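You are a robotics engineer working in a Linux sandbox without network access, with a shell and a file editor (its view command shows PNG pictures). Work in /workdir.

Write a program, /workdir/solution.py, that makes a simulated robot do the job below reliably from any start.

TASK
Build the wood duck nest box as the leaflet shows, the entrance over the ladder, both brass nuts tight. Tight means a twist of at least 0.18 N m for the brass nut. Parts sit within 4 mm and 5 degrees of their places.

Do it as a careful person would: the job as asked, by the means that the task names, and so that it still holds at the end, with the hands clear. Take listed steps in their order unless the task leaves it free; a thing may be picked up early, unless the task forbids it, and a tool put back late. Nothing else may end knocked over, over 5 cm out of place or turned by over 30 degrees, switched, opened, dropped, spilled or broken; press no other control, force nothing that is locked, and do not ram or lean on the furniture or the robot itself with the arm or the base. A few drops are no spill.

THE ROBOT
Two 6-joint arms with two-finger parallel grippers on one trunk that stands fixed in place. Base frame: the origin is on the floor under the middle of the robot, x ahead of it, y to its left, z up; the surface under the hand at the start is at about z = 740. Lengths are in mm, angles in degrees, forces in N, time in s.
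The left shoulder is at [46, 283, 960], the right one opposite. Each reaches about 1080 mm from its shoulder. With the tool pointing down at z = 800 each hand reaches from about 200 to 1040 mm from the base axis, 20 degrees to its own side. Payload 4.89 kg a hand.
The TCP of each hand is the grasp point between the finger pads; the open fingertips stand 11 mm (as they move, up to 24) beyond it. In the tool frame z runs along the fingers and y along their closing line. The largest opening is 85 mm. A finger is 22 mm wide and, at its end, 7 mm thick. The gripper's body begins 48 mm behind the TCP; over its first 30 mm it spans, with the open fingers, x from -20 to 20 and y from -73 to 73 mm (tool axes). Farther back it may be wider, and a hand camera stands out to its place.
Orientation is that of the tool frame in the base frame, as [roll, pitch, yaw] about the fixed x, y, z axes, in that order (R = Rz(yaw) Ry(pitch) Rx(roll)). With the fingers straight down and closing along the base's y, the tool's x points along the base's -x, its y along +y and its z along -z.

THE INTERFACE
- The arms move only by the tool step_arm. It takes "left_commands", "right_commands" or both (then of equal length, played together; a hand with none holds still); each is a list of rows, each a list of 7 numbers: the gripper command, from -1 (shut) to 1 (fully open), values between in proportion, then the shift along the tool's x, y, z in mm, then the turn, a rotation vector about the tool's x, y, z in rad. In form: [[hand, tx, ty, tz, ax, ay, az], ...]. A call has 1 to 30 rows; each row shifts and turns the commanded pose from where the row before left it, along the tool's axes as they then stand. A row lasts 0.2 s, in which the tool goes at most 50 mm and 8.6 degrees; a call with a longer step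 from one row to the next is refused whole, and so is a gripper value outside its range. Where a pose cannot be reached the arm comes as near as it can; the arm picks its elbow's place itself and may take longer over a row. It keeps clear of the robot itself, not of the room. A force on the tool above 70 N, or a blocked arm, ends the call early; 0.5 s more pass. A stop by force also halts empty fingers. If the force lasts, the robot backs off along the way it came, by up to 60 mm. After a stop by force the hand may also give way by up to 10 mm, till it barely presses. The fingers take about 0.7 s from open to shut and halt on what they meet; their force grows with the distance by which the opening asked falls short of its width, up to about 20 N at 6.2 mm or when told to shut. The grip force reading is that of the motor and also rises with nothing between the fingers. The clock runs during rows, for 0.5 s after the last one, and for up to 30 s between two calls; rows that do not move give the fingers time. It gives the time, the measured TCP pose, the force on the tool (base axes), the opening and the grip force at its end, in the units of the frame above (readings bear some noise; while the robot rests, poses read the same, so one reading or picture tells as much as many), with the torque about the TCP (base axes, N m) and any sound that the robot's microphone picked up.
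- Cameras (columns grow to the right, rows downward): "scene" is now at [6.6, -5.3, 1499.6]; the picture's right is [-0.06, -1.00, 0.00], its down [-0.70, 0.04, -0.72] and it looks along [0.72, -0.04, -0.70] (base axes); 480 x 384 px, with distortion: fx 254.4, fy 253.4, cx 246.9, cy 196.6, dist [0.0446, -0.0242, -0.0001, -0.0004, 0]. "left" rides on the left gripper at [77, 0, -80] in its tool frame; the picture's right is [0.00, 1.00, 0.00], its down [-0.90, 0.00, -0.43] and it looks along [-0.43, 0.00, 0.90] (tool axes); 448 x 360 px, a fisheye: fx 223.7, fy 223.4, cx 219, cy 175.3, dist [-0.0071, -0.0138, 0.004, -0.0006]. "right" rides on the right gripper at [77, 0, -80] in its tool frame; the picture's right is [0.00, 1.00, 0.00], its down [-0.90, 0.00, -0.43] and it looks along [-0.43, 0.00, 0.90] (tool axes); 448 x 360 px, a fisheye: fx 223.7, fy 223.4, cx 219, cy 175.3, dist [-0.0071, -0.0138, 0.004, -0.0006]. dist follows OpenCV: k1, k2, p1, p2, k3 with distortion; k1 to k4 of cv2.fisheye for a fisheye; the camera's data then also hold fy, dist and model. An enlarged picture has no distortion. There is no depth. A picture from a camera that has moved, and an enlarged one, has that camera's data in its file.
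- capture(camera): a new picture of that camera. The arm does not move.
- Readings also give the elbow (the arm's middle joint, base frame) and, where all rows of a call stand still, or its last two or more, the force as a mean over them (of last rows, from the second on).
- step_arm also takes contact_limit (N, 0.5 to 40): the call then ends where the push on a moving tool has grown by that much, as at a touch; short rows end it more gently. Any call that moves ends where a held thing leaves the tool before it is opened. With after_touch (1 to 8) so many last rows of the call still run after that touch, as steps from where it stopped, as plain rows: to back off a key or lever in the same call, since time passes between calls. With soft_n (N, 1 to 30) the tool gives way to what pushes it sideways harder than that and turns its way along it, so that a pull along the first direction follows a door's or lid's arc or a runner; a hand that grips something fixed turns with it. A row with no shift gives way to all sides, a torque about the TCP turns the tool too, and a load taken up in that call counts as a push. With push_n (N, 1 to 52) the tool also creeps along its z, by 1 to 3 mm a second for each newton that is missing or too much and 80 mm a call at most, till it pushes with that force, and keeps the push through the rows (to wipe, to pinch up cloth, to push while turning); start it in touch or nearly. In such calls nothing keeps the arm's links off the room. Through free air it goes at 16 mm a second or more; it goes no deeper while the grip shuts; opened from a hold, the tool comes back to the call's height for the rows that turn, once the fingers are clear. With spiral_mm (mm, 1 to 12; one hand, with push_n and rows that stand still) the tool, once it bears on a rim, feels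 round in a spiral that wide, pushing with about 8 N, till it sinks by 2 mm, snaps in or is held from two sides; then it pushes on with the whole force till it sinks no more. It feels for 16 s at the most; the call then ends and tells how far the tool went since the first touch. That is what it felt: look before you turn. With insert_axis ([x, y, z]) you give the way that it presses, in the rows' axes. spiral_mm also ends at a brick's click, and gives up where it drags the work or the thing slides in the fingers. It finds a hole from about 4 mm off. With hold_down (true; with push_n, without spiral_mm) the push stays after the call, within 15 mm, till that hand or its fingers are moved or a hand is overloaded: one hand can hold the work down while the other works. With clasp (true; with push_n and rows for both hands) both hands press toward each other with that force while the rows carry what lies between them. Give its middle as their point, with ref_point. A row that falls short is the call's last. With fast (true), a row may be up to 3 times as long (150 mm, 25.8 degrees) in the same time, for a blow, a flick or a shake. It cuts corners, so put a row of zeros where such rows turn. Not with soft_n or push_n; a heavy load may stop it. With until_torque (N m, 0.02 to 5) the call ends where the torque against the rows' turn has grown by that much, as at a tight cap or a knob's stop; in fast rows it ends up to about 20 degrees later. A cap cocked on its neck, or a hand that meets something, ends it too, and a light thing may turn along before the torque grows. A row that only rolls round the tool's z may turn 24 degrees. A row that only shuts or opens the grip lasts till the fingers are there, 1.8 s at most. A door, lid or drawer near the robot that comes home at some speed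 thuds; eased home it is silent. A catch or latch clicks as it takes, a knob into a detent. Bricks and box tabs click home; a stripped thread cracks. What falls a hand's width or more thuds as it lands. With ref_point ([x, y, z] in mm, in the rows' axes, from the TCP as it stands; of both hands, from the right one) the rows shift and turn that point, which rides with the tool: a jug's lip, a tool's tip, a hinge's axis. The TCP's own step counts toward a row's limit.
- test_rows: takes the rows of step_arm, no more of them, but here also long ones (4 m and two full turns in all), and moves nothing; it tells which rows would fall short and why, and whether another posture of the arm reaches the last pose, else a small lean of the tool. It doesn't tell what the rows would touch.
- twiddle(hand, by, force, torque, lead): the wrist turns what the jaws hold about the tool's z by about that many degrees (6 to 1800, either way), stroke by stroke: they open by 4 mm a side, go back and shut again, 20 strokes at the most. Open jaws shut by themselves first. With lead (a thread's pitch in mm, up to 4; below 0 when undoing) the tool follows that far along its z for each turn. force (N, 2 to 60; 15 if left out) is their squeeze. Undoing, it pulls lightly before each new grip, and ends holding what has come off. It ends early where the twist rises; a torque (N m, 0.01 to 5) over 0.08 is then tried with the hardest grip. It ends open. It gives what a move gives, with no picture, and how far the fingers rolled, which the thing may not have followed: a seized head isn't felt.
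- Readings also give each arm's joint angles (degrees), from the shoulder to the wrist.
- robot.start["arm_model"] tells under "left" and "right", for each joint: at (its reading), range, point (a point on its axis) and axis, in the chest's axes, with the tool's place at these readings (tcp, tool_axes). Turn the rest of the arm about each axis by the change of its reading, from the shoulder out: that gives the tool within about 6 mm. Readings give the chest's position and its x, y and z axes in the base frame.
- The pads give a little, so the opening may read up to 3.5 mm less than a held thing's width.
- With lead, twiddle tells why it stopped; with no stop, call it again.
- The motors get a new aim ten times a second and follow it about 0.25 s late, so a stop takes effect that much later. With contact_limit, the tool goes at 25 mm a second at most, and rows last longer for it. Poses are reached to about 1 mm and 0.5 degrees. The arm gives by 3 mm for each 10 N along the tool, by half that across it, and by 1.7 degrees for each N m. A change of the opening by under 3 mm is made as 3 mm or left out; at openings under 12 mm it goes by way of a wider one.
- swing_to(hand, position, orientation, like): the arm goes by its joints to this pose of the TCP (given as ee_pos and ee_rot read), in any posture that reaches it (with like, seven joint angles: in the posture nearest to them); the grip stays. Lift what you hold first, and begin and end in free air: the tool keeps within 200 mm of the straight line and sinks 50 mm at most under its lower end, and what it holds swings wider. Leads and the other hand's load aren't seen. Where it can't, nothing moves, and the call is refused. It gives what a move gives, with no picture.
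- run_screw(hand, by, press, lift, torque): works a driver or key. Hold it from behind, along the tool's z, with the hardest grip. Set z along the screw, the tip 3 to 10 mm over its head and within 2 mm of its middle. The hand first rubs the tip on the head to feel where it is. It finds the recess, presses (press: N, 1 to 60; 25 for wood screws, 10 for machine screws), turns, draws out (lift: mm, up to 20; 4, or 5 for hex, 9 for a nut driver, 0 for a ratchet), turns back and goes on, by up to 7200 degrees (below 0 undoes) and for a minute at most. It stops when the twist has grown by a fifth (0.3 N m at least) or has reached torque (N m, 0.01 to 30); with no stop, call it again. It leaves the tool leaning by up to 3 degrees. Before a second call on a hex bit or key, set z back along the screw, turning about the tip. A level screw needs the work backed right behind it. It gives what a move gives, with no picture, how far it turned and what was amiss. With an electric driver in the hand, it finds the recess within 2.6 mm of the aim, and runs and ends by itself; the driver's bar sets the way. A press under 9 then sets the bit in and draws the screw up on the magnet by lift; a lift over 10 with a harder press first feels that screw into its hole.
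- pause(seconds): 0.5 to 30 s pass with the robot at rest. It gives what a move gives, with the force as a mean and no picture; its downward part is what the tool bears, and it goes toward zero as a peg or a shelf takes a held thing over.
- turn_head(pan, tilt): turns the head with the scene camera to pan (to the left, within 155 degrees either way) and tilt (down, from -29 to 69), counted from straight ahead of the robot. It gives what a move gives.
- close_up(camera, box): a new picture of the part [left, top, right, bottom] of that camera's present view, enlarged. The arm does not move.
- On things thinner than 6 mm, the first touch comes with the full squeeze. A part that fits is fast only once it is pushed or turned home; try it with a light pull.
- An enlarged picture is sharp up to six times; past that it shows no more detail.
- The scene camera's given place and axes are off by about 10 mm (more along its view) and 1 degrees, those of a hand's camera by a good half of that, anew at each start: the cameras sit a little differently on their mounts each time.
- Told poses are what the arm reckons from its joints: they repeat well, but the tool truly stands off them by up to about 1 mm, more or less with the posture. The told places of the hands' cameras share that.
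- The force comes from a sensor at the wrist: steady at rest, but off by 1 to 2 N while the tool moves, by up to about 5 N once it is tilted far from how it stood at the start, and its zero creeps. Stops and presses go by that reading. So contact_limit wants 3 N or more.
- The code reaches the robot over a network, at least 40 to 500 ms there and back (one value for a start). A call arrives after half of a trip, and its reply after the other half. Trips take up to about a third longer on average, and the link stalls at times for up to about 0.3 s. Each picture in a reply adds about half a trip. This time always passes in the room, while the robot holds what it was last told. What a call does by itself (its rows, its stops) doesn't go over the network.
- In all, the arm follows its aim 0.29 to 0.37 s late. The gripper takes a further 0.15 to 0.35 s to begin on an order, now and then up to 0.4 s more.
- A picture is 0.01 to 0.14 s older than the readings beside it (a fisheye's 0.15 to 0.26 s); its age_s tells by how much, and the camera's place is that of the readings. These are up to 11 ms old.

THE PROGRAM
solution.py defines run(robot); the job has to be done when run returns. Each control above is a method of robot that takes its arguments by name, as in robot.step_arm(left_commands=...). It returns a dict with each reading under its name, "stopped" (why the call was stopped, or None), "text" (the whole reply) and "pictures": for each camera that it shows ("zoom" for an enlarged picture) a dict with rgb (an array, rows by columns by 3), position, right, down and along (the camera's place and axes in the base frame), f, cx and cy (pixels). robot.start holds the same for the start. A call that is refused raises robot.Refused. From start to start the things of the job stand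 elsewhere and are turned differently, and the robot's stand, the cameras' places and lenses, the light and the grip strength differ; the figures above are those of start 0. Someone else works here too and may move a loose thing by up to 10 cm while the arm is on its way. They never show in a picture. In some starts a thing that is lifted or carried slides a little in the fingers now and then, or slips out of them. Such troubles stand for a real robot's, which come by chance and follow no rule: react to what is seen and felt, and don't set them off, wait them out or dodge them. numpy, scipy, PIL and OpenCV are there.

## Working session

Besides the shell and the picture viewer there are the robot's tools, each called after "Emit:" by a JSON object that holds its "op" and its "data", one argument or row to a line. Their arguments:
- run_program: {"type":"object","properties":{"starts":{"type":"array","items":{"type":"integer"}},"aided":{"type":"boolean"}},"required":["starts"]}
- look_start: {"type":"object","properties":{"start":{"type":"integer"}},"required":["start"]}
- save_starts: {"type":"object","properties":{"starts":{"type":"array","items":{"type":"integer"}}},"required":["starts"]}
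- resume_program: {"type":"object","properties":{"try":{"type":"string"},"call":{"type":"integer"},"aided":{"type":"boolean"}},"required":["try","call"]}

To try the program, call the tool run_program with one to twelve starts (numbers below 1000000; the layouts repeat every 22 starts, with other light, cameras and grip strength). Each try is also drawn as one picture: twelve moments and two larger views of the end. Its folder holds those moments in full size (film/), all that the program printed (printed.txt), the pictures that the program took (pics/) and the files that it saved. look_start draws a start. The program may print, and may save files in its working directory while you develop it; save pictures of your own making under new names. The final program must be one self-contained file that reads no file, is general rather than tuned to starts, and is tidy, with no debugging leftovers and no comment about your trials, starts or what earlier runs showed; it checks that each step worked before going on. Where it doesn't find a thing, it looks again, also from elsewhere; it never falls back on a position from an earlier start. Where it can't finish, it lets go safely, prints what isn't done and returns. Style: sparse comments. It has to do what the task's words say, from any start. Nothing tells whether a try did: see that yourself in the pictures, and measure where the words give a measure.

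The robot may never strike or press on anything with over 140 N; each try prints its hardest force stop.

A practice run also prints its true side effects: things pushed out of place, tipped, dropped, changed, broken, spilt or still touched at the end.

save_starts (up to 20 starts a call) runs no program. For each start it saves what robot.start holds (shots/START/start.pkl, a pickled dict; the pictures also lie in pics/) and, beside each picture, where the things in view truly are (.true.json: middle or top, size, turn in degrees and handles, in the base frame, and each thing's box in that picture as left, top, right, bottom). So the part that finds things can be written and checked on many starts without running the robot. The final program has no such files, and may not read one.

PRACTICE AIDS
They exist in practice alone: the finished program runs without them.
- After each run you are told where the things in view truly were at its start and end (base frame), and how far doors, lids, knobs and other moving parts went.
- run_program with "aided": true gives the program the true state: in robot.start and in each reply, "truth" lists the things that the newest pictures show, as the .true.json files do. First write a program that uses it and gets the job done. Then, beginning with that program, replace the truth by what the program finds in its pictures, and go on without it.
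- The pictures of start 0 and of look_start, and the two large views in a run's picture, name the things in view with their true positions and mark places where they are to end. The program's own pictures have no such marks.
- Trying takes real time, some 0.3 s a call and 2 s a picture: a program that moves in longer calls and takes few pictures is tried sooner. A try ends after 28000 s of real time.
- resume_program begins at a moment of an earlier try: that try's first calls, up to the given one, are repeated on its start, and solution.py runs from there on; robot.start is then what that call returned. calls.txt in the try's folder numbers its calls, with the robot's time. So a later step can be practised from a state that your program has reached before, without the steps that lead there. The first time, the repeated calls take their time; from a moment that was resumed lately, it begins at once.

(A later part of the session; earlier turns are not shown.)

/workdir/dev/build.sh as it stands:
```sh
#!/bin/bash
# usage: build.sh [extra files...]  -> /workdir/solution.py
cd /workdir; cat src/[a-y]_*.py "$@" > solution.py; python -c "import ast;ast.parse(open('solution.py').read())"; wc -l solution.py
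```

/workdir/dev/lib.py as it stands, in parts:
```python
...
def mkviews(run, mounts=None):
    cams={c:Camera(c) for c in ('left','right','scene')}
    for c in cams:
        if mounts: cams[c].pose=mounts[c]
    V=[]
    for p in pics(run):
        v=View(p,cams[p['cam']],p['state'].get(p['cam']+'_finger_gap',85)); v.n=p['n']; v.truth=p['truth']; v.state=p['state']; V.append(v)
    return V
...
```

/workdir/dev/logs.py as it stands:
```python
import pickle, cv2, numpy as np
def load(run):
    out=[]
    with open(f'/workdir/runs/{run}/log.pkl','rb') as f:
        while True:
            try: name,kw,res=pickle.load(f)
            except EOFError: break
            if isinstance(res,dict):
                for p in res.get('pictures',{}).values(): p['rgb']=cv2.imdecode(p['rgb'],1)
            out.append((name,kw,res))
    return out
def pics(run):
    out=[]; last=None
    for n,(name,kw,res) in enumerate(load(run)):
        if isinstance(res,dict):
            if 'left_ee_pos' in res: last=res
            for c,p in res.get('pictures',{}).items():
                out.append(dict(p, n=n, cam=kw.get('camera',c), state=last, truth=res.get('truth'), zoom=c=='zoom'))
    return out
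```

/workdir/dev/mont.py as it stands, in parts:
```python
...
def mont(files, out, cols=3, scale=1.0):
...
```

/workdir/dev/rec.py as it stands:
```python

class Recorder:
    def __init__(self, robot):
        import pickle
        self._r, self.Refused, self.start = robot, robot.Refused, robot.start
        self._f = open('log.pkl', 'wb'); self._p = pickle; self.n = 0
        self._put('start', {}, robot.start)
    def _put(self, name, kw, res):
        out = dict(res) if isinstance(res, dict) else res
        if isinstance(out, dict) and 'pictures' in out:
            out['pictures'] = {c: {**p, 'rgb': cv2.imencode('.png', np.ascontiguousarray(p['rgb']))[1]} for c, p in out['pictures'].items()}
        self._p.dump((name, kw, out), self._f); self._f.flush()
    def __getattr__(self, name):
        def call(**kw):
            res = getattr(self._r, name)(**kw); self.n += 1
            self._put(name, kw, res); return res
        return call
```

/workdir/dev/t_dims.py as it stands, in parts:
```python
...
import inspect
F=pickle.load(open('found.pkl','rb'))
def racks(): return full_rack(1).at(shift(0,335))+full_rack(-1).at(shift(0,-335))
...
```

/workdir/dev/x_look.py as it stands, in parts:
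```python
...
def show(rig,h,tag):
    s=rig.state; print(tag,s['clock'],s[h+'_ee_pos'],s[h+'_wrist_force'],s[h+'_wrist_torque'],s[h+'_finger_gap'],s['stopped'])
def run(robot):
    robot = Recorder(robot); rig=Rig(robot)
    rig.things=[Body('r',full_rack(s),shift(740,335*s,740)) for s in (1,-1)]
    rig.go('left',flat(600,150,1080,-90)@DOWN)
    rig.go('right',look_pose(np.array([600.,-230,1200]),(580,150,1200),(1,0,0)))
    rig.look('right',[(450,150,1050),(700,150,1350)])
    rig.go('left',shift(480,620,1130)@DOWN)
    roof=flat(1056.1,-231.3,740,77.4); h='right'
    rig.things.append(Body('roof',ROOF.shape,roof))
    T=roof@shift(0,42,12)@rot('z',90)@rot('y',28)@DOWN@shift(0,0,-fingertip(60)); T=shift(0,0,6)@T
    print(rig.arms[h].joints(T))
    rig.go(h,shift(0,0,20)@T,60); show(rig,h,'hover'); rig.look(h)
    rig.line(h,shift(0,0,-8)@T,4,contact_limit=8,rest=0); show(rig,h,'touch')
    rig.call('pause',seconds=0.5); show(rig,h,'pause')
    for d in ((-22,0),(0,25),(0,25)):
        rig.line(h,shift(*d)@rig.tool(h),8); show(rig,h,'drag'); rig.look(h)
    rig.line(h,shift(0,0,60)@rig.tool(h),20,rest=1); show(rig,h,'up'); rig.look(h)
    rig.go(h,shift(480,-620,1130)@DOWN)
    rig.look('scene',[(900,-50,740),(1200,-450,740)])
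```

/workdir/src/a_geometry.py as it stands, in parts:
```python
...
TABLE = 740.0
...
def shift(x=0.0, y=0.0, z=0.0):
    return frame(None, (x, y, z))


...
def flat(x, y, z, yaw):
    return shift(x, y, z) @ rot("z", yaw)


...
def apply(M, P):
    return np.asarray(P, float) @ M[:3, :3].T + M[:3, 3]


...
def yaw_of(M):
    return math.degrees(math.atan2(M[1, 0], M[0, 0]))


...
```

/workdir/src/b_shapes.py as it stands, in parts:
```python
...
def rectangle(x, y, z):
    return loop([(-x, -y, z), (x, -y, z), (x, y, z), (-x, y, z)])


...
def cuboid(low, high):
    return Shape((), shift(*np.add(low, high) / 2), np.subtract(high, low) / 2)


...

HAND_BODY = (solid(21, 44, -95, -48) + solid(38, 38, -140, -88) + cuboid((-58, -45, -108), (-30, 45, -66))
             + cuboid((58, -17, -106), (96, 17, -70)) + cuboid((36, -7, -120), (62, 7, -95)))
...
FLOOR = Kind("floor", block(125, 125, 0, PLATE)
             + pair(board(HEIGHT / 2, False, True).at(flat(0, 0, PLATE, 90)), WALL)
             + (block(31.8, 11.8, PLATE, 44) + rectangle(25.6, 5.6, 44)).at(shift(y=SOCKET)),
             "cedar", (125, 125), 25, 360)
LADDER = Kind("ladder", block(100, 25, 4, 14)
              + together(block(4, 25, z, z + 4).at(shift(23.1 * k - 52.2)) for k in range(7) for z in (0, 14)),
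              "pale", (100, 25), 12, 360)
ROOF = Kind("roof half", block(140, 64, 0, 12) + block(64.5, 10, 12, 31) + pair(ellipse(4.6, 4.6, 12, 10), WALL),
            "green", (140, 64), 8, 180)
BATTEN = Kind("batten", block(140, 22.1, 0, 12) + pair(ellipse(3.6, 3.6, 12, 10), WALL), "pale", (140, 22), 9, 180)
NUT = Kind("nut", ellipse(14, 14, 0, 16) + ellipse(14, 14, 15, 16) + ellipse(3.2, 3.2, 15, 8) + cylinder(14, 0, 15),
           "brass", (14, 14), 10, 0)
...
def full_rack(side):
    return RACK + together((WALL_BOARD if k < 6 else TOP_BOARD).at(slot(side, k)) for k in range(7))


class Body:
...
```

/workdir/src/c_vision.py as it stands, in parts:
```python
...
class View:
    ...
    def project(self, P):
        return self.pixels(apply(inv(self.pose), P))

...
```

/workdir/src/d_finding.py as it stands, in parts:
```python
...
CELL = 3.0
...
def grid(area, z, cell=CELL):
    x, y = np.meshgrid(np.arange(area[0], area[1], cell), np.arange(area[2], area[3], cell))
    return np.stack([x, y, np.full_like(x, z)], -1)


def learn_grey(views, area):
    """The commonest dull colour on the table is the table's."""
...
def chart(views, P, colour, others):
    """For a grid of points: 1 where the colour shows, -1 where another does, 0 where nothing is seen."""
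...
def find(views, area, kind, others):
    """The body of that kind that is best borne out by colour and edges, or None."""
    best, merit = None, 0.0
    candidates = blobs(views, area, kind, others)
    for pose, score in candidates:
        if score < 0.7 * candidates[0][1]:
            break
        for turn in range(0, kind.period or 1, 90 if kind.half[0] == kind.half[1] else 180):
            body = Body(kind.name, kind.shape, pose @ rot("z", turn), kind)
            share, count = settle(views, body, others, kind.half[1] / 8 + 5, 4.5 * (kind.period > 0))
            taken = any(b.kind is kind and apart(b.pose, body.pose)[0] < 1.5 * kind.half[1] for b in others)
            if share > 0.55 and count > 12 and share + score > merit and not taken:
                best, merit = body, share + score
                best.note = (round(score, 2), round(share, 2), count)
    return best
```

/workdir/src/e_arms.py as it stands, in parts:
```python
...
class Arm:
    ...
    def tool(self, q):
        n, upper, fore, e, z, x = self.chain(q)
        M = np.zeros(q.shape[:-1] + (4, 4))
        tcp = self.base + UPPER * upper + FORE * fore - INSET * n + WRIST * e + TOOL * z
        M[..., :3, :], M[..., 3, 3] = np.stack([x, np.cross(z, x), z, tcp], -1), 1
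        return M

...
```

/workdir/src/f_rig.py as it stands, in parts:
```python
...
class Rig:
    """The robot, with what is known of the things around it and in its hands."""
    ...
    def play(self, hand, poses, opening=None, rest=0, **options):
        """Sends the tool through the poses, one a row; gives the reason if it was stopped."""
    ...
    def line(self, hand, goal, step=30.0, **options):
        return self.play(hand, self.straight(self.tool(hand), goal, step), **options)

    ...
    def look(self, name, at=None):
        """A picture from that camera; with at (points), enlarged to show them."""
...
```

Emit:
{"op": "run_program", "data": {
  "starts": [0],
  "aided": true
}}

```text
start 0: the program ran to its end; ended at 45 s after 19 calls; force stops 0; side effects: none; picture: runs/010_start0/film.png
truly, at the start (base frame, mm): nest box floor middle [805.0, -7.0, 777.0], turned -90.0 degrees; wall board middle [740.0, 247.0, 804.0], turned 0.0 degrees; wall board middle [740.0, -247.0, 804.0], turned 0.0 degrees; wall board middle [740.0, 291.0, 804.0], turned 0.0 degrees; wall board middle [740.0, -291.0, 804.0], turned 0.0 degrees; wall board middle [740.0, 335.0, 804.0], turned 0.0 degrees; wall board middle [740.0, -335.0, 804.0], turned 0.0 degrees; wall board middle [740.0, 379.0, 804.0], turned 0.0 degrees; wall board middle [740.0, -379.0, 804.0], turned 0.0 degrees; entrance board middle [740.0, 203.0, 804.0], turned 0.0 degrees; wall board middle [740.0, -203.0, 804.0], turned 0.0 degrees; wall board middle [740.0, 423.0, 804.0], turned 0.0 degrees; wall board middle [740.0, -423.0, 804.0], turned 0.0 degrees; top board middle [740.0, 467.0, 795.0], turned 0.0 degrees; top board middle [740.0, -467.0, 795.0], turned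 0.0 degrees; duckling ladder middle [619.0, 17.0, 749.0], turned -5.0 degrees
truly, at the end (base frame, mm): nest box floor middle [805.0, -7.0, 777.0], turned -90.0 degrees; wall board middle [740.0, 247.0, 804.0], turned 0.0 degrees; wall board middle [740.0, -247.0, 804.0], turned 0.0 degrees; wall board middle [740.0, 291.0, 804.0], turned 0.0 degrees; wall board middle [740.0, -291.0, 804.0], turned 0.0 degrees; wall board middle [740.0, 335.0, 804.0], turned 0.0 degrees; wall board middle [740.0, -335.0, 804.0], turned 0.0 degrees; wall board middle [740.0, 379.0, 804.0], turned 0.0 degrees; wall board middle [740.0, -379.0, 804.0], turned 0.0 degrees; entrance board middle [740.0, 203.0, 804.0], turned 0.0 degrees; wall board middle [740.0, -203.0, 804.0], turned 0.0 degrees; wall board middle [740.0, 423.0, 804.0], turned 0.0 degrees; wall board middle [740.0, -423.0, 804.0], turned 0.0 degrees; top board middle [740.0, 467.0, 795.0], turned 0.0 degrees; top board middle [740.0, -467.0, 795.0], turned 0.0 degrees; duckling ladder middle [619.0, 17.0, 749.0], turned -5.0 degrees
(array([   6.13615858,   71.6540094 ,   40.87499289,  139.25576324,
         98.67324932, -163.32796406]), np.float64(11.672035937460691))
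hover 23.7 [1006.8, -221.1, 795.8] [0.6, -0.6, -0.4] [0.06, 0.05, 0.04] 60.4 None
touch 27.1 [1006.6, -220.4, 773.8] [0.1, -0.9, 1.2] [0.07, 0.02, 0.06] 60.0 stopped in row 9 (right hand): the force on the tool changed by as much as was asked; the commanded pose now lies on the row's line, as far along as the tool got
pause 28.4 [1006.7, -220.3, 773.8] [0.5, -1.1, 0.8] [0.09, 0.02, 0.07] 60.0 None
drag 30.2 [985.3, -220.6, 773.1] [1.2, -1.0, -1.0] [0.09, 0.06, 0.06] 60.4 None
drag 32.6 [984.6, -195.9, 772.8] [0.2, -1.2, -0.3] [0.14, -0.02, 0.1] 60.4 None
drag 35.2 [985.2, -171.0, 773.4] [0.0, -0.7, -0.7] [0.07, -0.09, 0.06] 60.4 None
up 37.7 [984.7, -171.1, 833.5] [0.4, -0.6, -1.4] [0.05, -0.06, 0.05] 60.4 None
```

```bash
cd /workdir; cat runs/010_start0/calls.txt; python - <<'EOF'
s=open('dev/x_look.py').read()
a=s.index("def run(robot)")
s=s[:a]+'''def run(robot):
    robot = Recorder(robot); rig=Rig(robot); h='right'; rig.opening[h]=60
    def down(): return [float(v) for v in -rig.tool(h)[2,:3]]
    rig.play(h,[rig.tool(h)],rest=4,push_n=8,insert_axis=down()); show(rig,h,'press'); print(rig.state['text'])
    for d in ((-22,0),(0,25),(0,25)):
        rig.line(h,shift(*d)@rig.tool(h),6,push_n=8,insert_axis=down()); show(rig,h,'drag'); rig.look(h)
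    rig.line(h,shift(0,0,60)@rig.tool(h),20,rest=1); show(rig,h,'up'); rig.look(h)
'''
open('dev/x_look.py','w').write(s)
EOF
dev/build.sh dev/rec.py dev/x_look.py; cd dev; python - <<'EOF'
from lib import *
for n,kw,r in load('010_start0')[1:9]:
    if n=='step_arm': print([len(v) for k,v in kw.items() if 'commands' in k], r['clock'])
EOF
```

```text
1 3.7 s step_arm
2 9.1 s step_arm
3 9.4 s close_up
4 13.3 s step_arm
5 20.5 s step_arm
6 23.7 s step_arm
7 24.1 s capture
8 27.1 s step_arm
9 28.4 s pause
10 30.2 s step_arm
11 30.5 s capture
12 32.6 s step_arm
13 33.0 s capture
14 35.2 s step_arm
15 35.6 s capture
16 37.7 s step_arm
17 38.1 s capture
18 44.0 s step_arm
19 44.4 s close_up
892 solution.py
[14] 3.7
[22] 9.1
[14] 13.3
[30] 20.5
[11] 23.7
[9] 27.1
```

Emit:
{"op": "resume_program", "data": {
  "try": "010_start0",
  "call": 9,
  "aided": true
}}

```text
start 0: the program ran to its end; ended at 41 s after 9 calls; force stops 0; side effects: none; picture: runs/011_start0/film.png
truly, at the start (base frame, mm): nest box floor middle [805.0, -7.0, 777.0], turned -90.0 degrees; wall board middle [740.0, 247.0, 804.0], turned 0.0 degrees; wall board middle [740.0, -247.0, 804.0], turned 0.0 degrees; wall board middle [740.0, 291.0, 804.0], turned 0.0 degrees; wall board middle [740.0, -291.0, 804.0], turned 0.0 degrees; wall board middle [740.0, 335.0, 804.0], turned 0.0 degrees; wall board middle [740.0, -335.0, 804.0], turned 0.0 degrees; wall board middle [740.0, 379.0, 804.0], turned 0.0 degrees; wall board middle [740.0, -379.0, 804.0], turned 0.0 degrees; entrance board middle [740.0, 203.0, 804.0], turned 0.0 degrees; wall board middle [740.0, -203.0, 804.0], turned 0.0 degrees; wall board middle [740.0, 423.0, 804.0], turned 0.0 degrees; wall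 board middle [740.0, -423.0, 804.0], turned 0.0 degrees; top board middle [740.0, 467.0, 795.0], turned 0.0 degrees; top board middle [740.0, -467.0, 795.0], turned 0.0 degrees; duckling ladder middle [619.0, 17.0, 749.0], turned -5.0 degrees
truly, at the end (base frame, mm): nest box floor middle [805.0, -7.0, 777.0], turned -90.0 degrees; wall board middle [740.0, 247.0, 804.0], turned 0.0 degrees; wall board middle [740.0, -247.0, 804.0], turned 0.0 degrees; wall board middle [740.0, 291.0, 804.0], turned 0.0 degrees; wall board middle [740.0, -291.0, 804.0], turned 0.0 degrees; wall board middle [740.0, 335.0, 804.0], turned 0.0 degrees; wall board middle [740.0, -335.0, 804.0], turned 0.0 degrees; wall board middle [740.0, 379.0, 804.0], turned 0.0 degrees; wall board middle [740.0, -379.0, 804.0], turned 0.0 degrees; entrance board middle [740.0, 203.0, 804.0], turned 0.0 degrees; wall board middle [740.0, -203.0, 804.0], turned 0.0 degrees; wall board middle [740.0, 423.0, 804.0], turned 0.0 degrees; wall board middle [740.0, -423.0, 804.0], turned 0.0 degrees; top board middle [740.0, 467.0, 795.0], turned 0.0 degrees; top board middle [740.0, -467.0, 795.0], turned 0.0 degrees; duckling ladder middle [619.0, 17.0, 749.0], turned -5.0 degrees
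press 30.4 [1007.0, -220.4, 773.3] [-0.3, 0.5, 7.7] [0.06, 0.06, 0.04] 61.2 None
clock: 30.4
left_ee_pos: [481.6, 620.7, 1129.0]
left_ee_rot: [-179.8, -0.3, 179.6]
left_wrist_force: [0.3, 0.3, 0.0]
left_mean force: [-0.02, 0.52, 0.09]
left_wrist_torque: [-0.05, 0.03, 0.0]
left_finger_gap: 85.2
left_grasp_force: 0.1
left_joint angles: [-42.1, -5.8, 0.0, 97.4, 91.3, 90.0, -42.4]
left_elbow: [32.9, 385.8, 1383.0]
right_ee_pos: [1007.0, -220.4, 773.3]
right_ee_rot: [179.9, -28.4, -12.7]
right_wrist_force: [-0.3, 0.5, 7.7]
right_mean force: [-0.39, -0.49, 6.65]
right_wrist_torque: [0.06, 0.06, 0.04]
right_finger_gap: 61.2
right_grasp_force: 1.3
right_joint angles: [6.2, 71.8, 0.0, 40.9, 139.8, 98.9, -163.3]
right_elbow: [461.1, -369.9, 1092.1]
right joints allow a turn about the tool's z of: [330.0, -10.0]
chest position: [-0.3, 0.1, 960.0]
chest axes: [[1.0, 0.0, 0.0003], [0.0, 1.0, -0.0001], [-0.0003, 0.0001, 1.0]]
head pan, tilt: [-3.3, 44.2]
drag 32.3 [987.2, -220.8, 773.8] [5.5, -0.1, 7.8] [0.08, 0.0, 0.07] 60.8 None
drag 35.2 [986.0, -197.7, 773.4] [0.9, -5.1, 7.8] [-0.03, -0.06, 0.05] 62.0 None
drag 37.9 [985.8, -172.2, 773.6] [0.6, -4.3, 7.4] [-0.01, 0.05, 0.04] 61.6 None
up 39.9 [985.8, -171.1, 798.4] [0.0, -0.5, -0.9] [0.04, -0.07, 0.04] 60.0 stopped in row 3 (right hand): the held thing left the tool; the commanded pose is now the measured one
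```

```bash
cd /workdir/dev; python - <<'EOF'
from lib import *
P=pics('011_start0'); Q=pics('010_start0')
mont([Q[3]['rgb'][...,::-1],Q[4]['rgb'][...,::-1]]+[p['rgb'][...,::-1] for p in P[-4:]],'v/a.png',3,1.3)
EOF
```

```text
(no output)
```

View /workdir/dev/v/a.png

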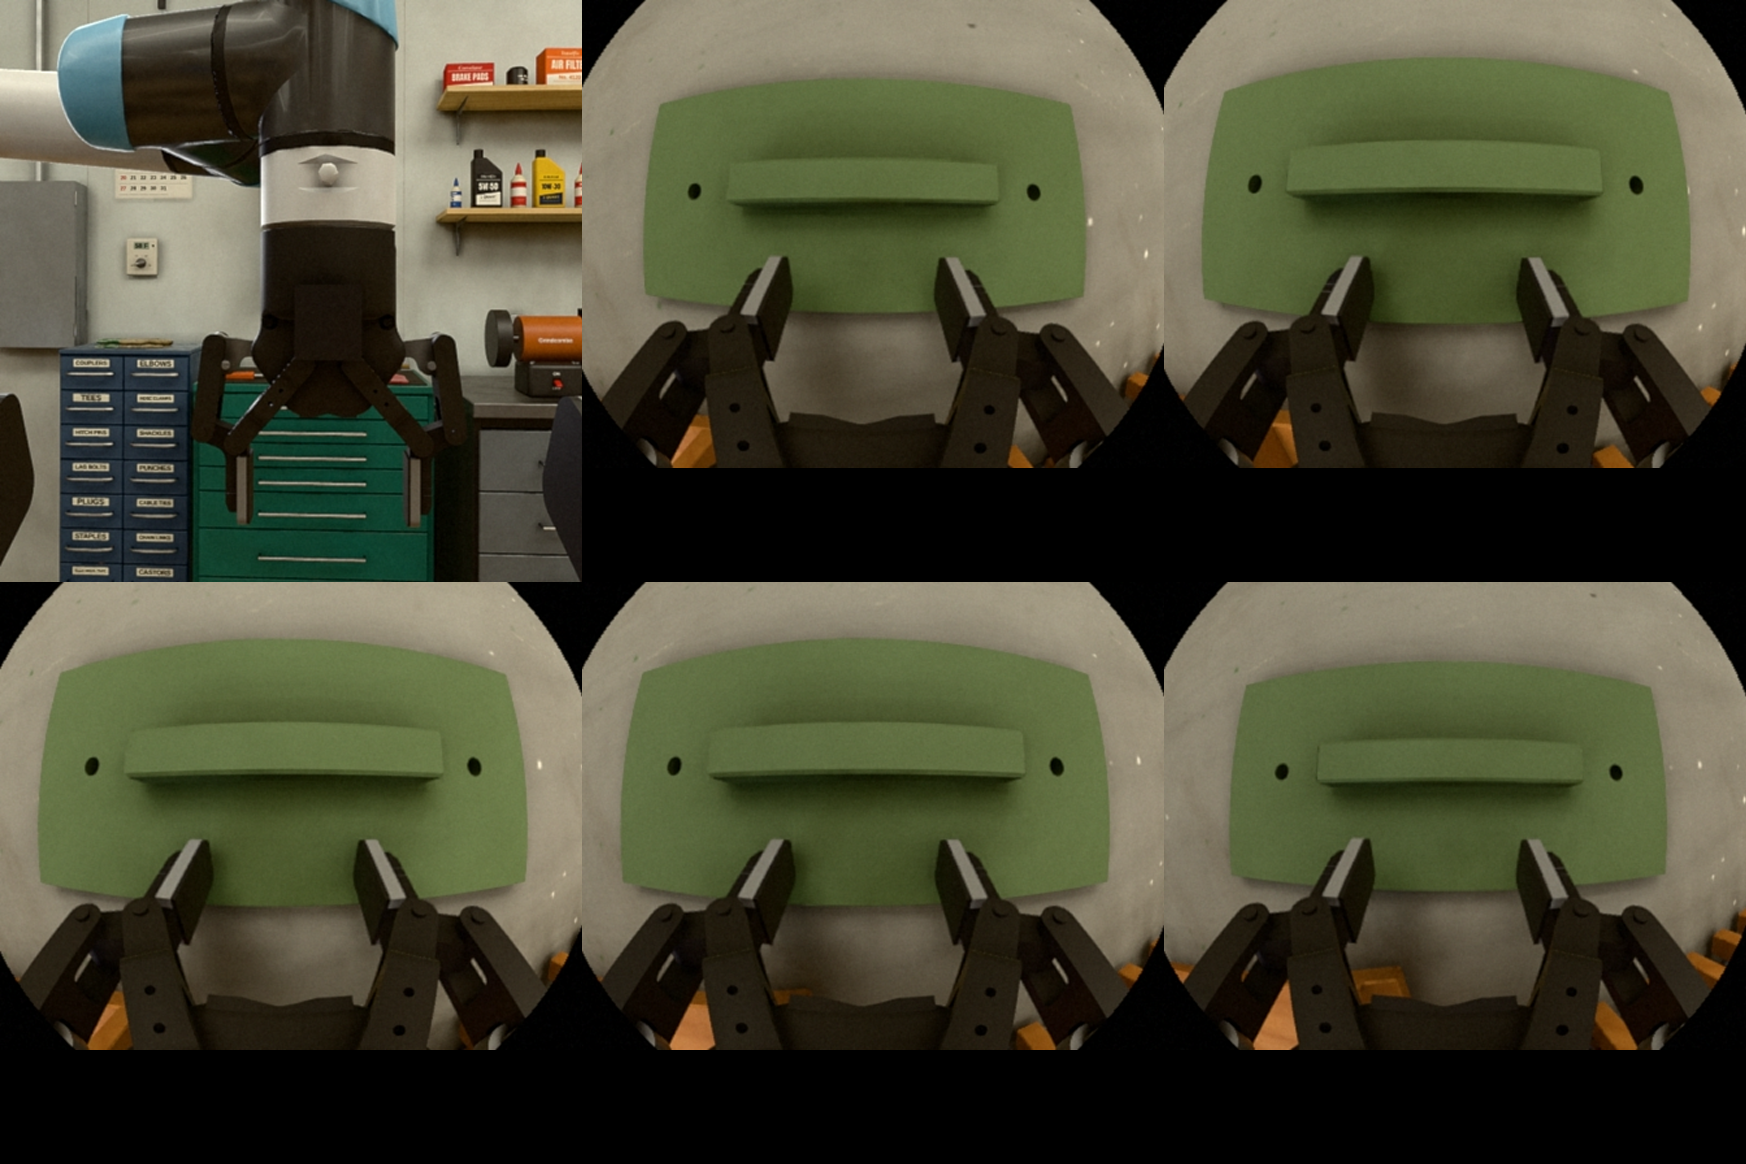

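```bash
cd /workdir; sed -i 's/cuboid((-58, -45, -108), (-30, 45, -66))/cuboid((-58, -18, -108), (-30, 18, -66))/' src/b_shapes.py
python - <<'EOF'
s=open('/workdir/src/d_finding.py').read()
s=s.replace("                best.note = (round(score, 2), round(share, 2), count)\n","")
s+='''

def longest_run(values):
    """Start and end of the stretch with the greatest sum."""
    total = np.r_[0, np.cumsum(values)]
    end = int((total - np.minimum.accumulate(total)).argmax())
    return int(total[:end + 1].argmin()), end - 1


def find_table(views, area, others):
    """The table top's bounds: near, far, right, left."""
    P = grid(area, TABLE)
    image = chart(views, P, "table", others)
    right, left = longest_run(image[:, image.shape[1] // 3:2 * image.shape[1] // 3].sum(1))
    near, far = longest_run(image[right:left + 1].sum(0))
    return P[0, near, 0], P[0, far, 0], P[right, 0, 1], P[left, 0, 1]


def find_leaflet(views, area, others):
    """A block behind the leaflet's lower edge, or None."""
    P = grid(area, TABLE)
    paper = (chart(views, P, "paper", others) > 0).astype(np.uint8)
    paper = cv2.morphologyEx(cv2.morphologyEx(paper, cv2.MORPH_CLOSE, np.ones((5, 5))), cv2.MORPH_OPEN, np.ones((5, 5)))
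    outlines = cv2.findContours(paper, cv2.RETR_EXTERNAL, cv2.CHAIN_APPROX_SIMPLE)[0]
    outline = max(outlines, key=cv2.contourArea, default=None)
    if outline is None or cv2.contourArea(outline) * CELL ** 2 < 5000:
        return None
    hull = cv2.approxPolyDP(cv2.convexHull(outline), 2.5, True)[:, 0]
    corners = P[hull[:, 1], hull[:, 0]]
    a, b = max(zip(corners, np.roll(corners, 1, axis=0)), key=lambda e: e[1][1] - e[0][1])
    pose = flat(*(a + b) / 2, math.degrees(math.atan2(a[0] - b[0], b[1] - a[1])))
    half = np.linalg.norm(b - a) / 2 + 6
    return Body("leaflet", cuboid((-6, -half, 0), (200, half, 330)), pose)
'''
open('/workdir/src/d_finding.py','w').write(s)
EOF
cd dev; cat > t_tab.py <<'EOF'
from lib import *
F=pickle.load(open('found.pkl','rb')); ims=[]
K={k.name:k for k in (FLOOR,ROOF,BATTEN,LADDER,NUT)}
for run,f in F.items():
    V=mkviews(run,f['mounts']); y0=f['y0']
    for c in ('left','right','scene'): learn_grey([v for v in V if v.camera.name==c],(600,1200,y0-600,y0+600))
    known=[Body('r',full_rack(s),shift(740,y0+335*s,740)) for s in (1,-1)]+[Body(n,K[n].shape,p,K[n]) for n,p in f['things']]
    S=[v for v in V if v.model=='radial'][-1:]
    t=time.time(); b=find_table(S,(400,1500,y0-850,y0+850),known); L=find_leaflet(S,(900,1450,b[2],b[3]),known)
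    print(run,np.subtract(b,(0,0,y0,y0)),L and (L.pose[0,3].round(),(L.pose[1,3]-y0).round(),round(yaw_of(L.pose)),L.shape.halves[0,1].round()),'%.1f'%(time.time()-t))
    P=grid((400,1500,y0-850,y0+850),740); uv=S[0].project(P).astype('f4'); im=cv2.remap(S[0].rgb[...,::-1].copy(),uv[...,0],uv[...,1],1)
    im[chart(S,P,'paper',known)>0]=(255,0,255); m=chart(S,P,'table',known)>0; im[m]=im[m]*.6+(100,0,0)
    px=lambda p:(int((p[0]-400)/3),int((p[1]-y0+850)/3))
    cv2.rectangle(im,px((b[0],b[2])),px((b[1],b[3])),(0,255,0))
    if L:
        h=L.shape.halves[0,1]; cv2.line(im,px(apply(L.pose,(-6,-h,0))),px(apply(L.pose,(-6,h,0))),(0,255,255),2)
    ims.append(np.ascontiguousarray(im.transpose(1,0,2)[::-1,::-1]))
mont(ims[:12],'v/a.png',3)
EOF
python t_tab.py
```

```text
006_start0 [ 568. 1345. -649.  653.] (np.float64(1095.0), np.float64(353.0), -6, np.float64(214.0)) 0.1
006_start2 [ 568. 1345. -649.  653.] (np.float64(1118.0), np.float64(344.0), 1, np.float64(213.0)) 0.0
006_start4 [ 565. 1345. -652.  656.] (np.float64(1102.0), np.float64(420.0), 8, np.float64(159.0)) 0.0
007_start1 [ 568. 1342. -649.  656.] (np.float64(1113.0), np.float64(431.0), -9, np.float64(155.0)) 0.0
007_start5 [ 568. 1345. -652.  656.] (np.float64(1142.0), np.float64(372.0), 2, np.float64(161.0)) 0.0
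007_start7 [ 565. 1345. -649.  656.] (np.float64(1088.0), np.float64(302.0), 5, np.float64(157.0)) 0.0
007_start9 [ 565. 1348. -649.  656.] (np.float64(1136.0), np.float64(268.0), 7, np.float64(89.0)) 0.0
007_start10 [ 565. 1345. -649.  656.] (np.float64(1086.0), np.float64(292.0), 2, np.float64(215.0)) 0.0
007_start12 [ 565. 1345. -652.  656.] (np.float64(1088.0), np.float64(407.0), -3, np.float64(216.0)) 0.0
007_start13 [ 568. 1345. -649.  653.] (np.float64(1137.0), np.float64(306.0), 1, np.float64(167.0)) 0.0
007_start14 [ 565. 1345. -649.  656.] (np.float64(1110.0), np.float64(408.0), -7, np.float64(216.0)) 0.0
007_start15 [ 568. 1345. -649.  656.] (np.float64(1126.0), np.float64(347.0), -2, np.float64(162.0)) 0.0
007_start16 [ 568. 1351. -649.  659.] (np.float64(1134.0), np.float64(342.0), 1, np.float64(215.0)) 0.0
007_start17 [ 568. 1345. -652.  656.] (np.float64(1082.0), np.float64(342.0), -4, np.float64(146.0)) 0.0
007_start18 [ 568. 1345. -652.  659.] (np.float64(1064.0), np.float64(401.0), 0, np.float64(216.0)) 0.0
```

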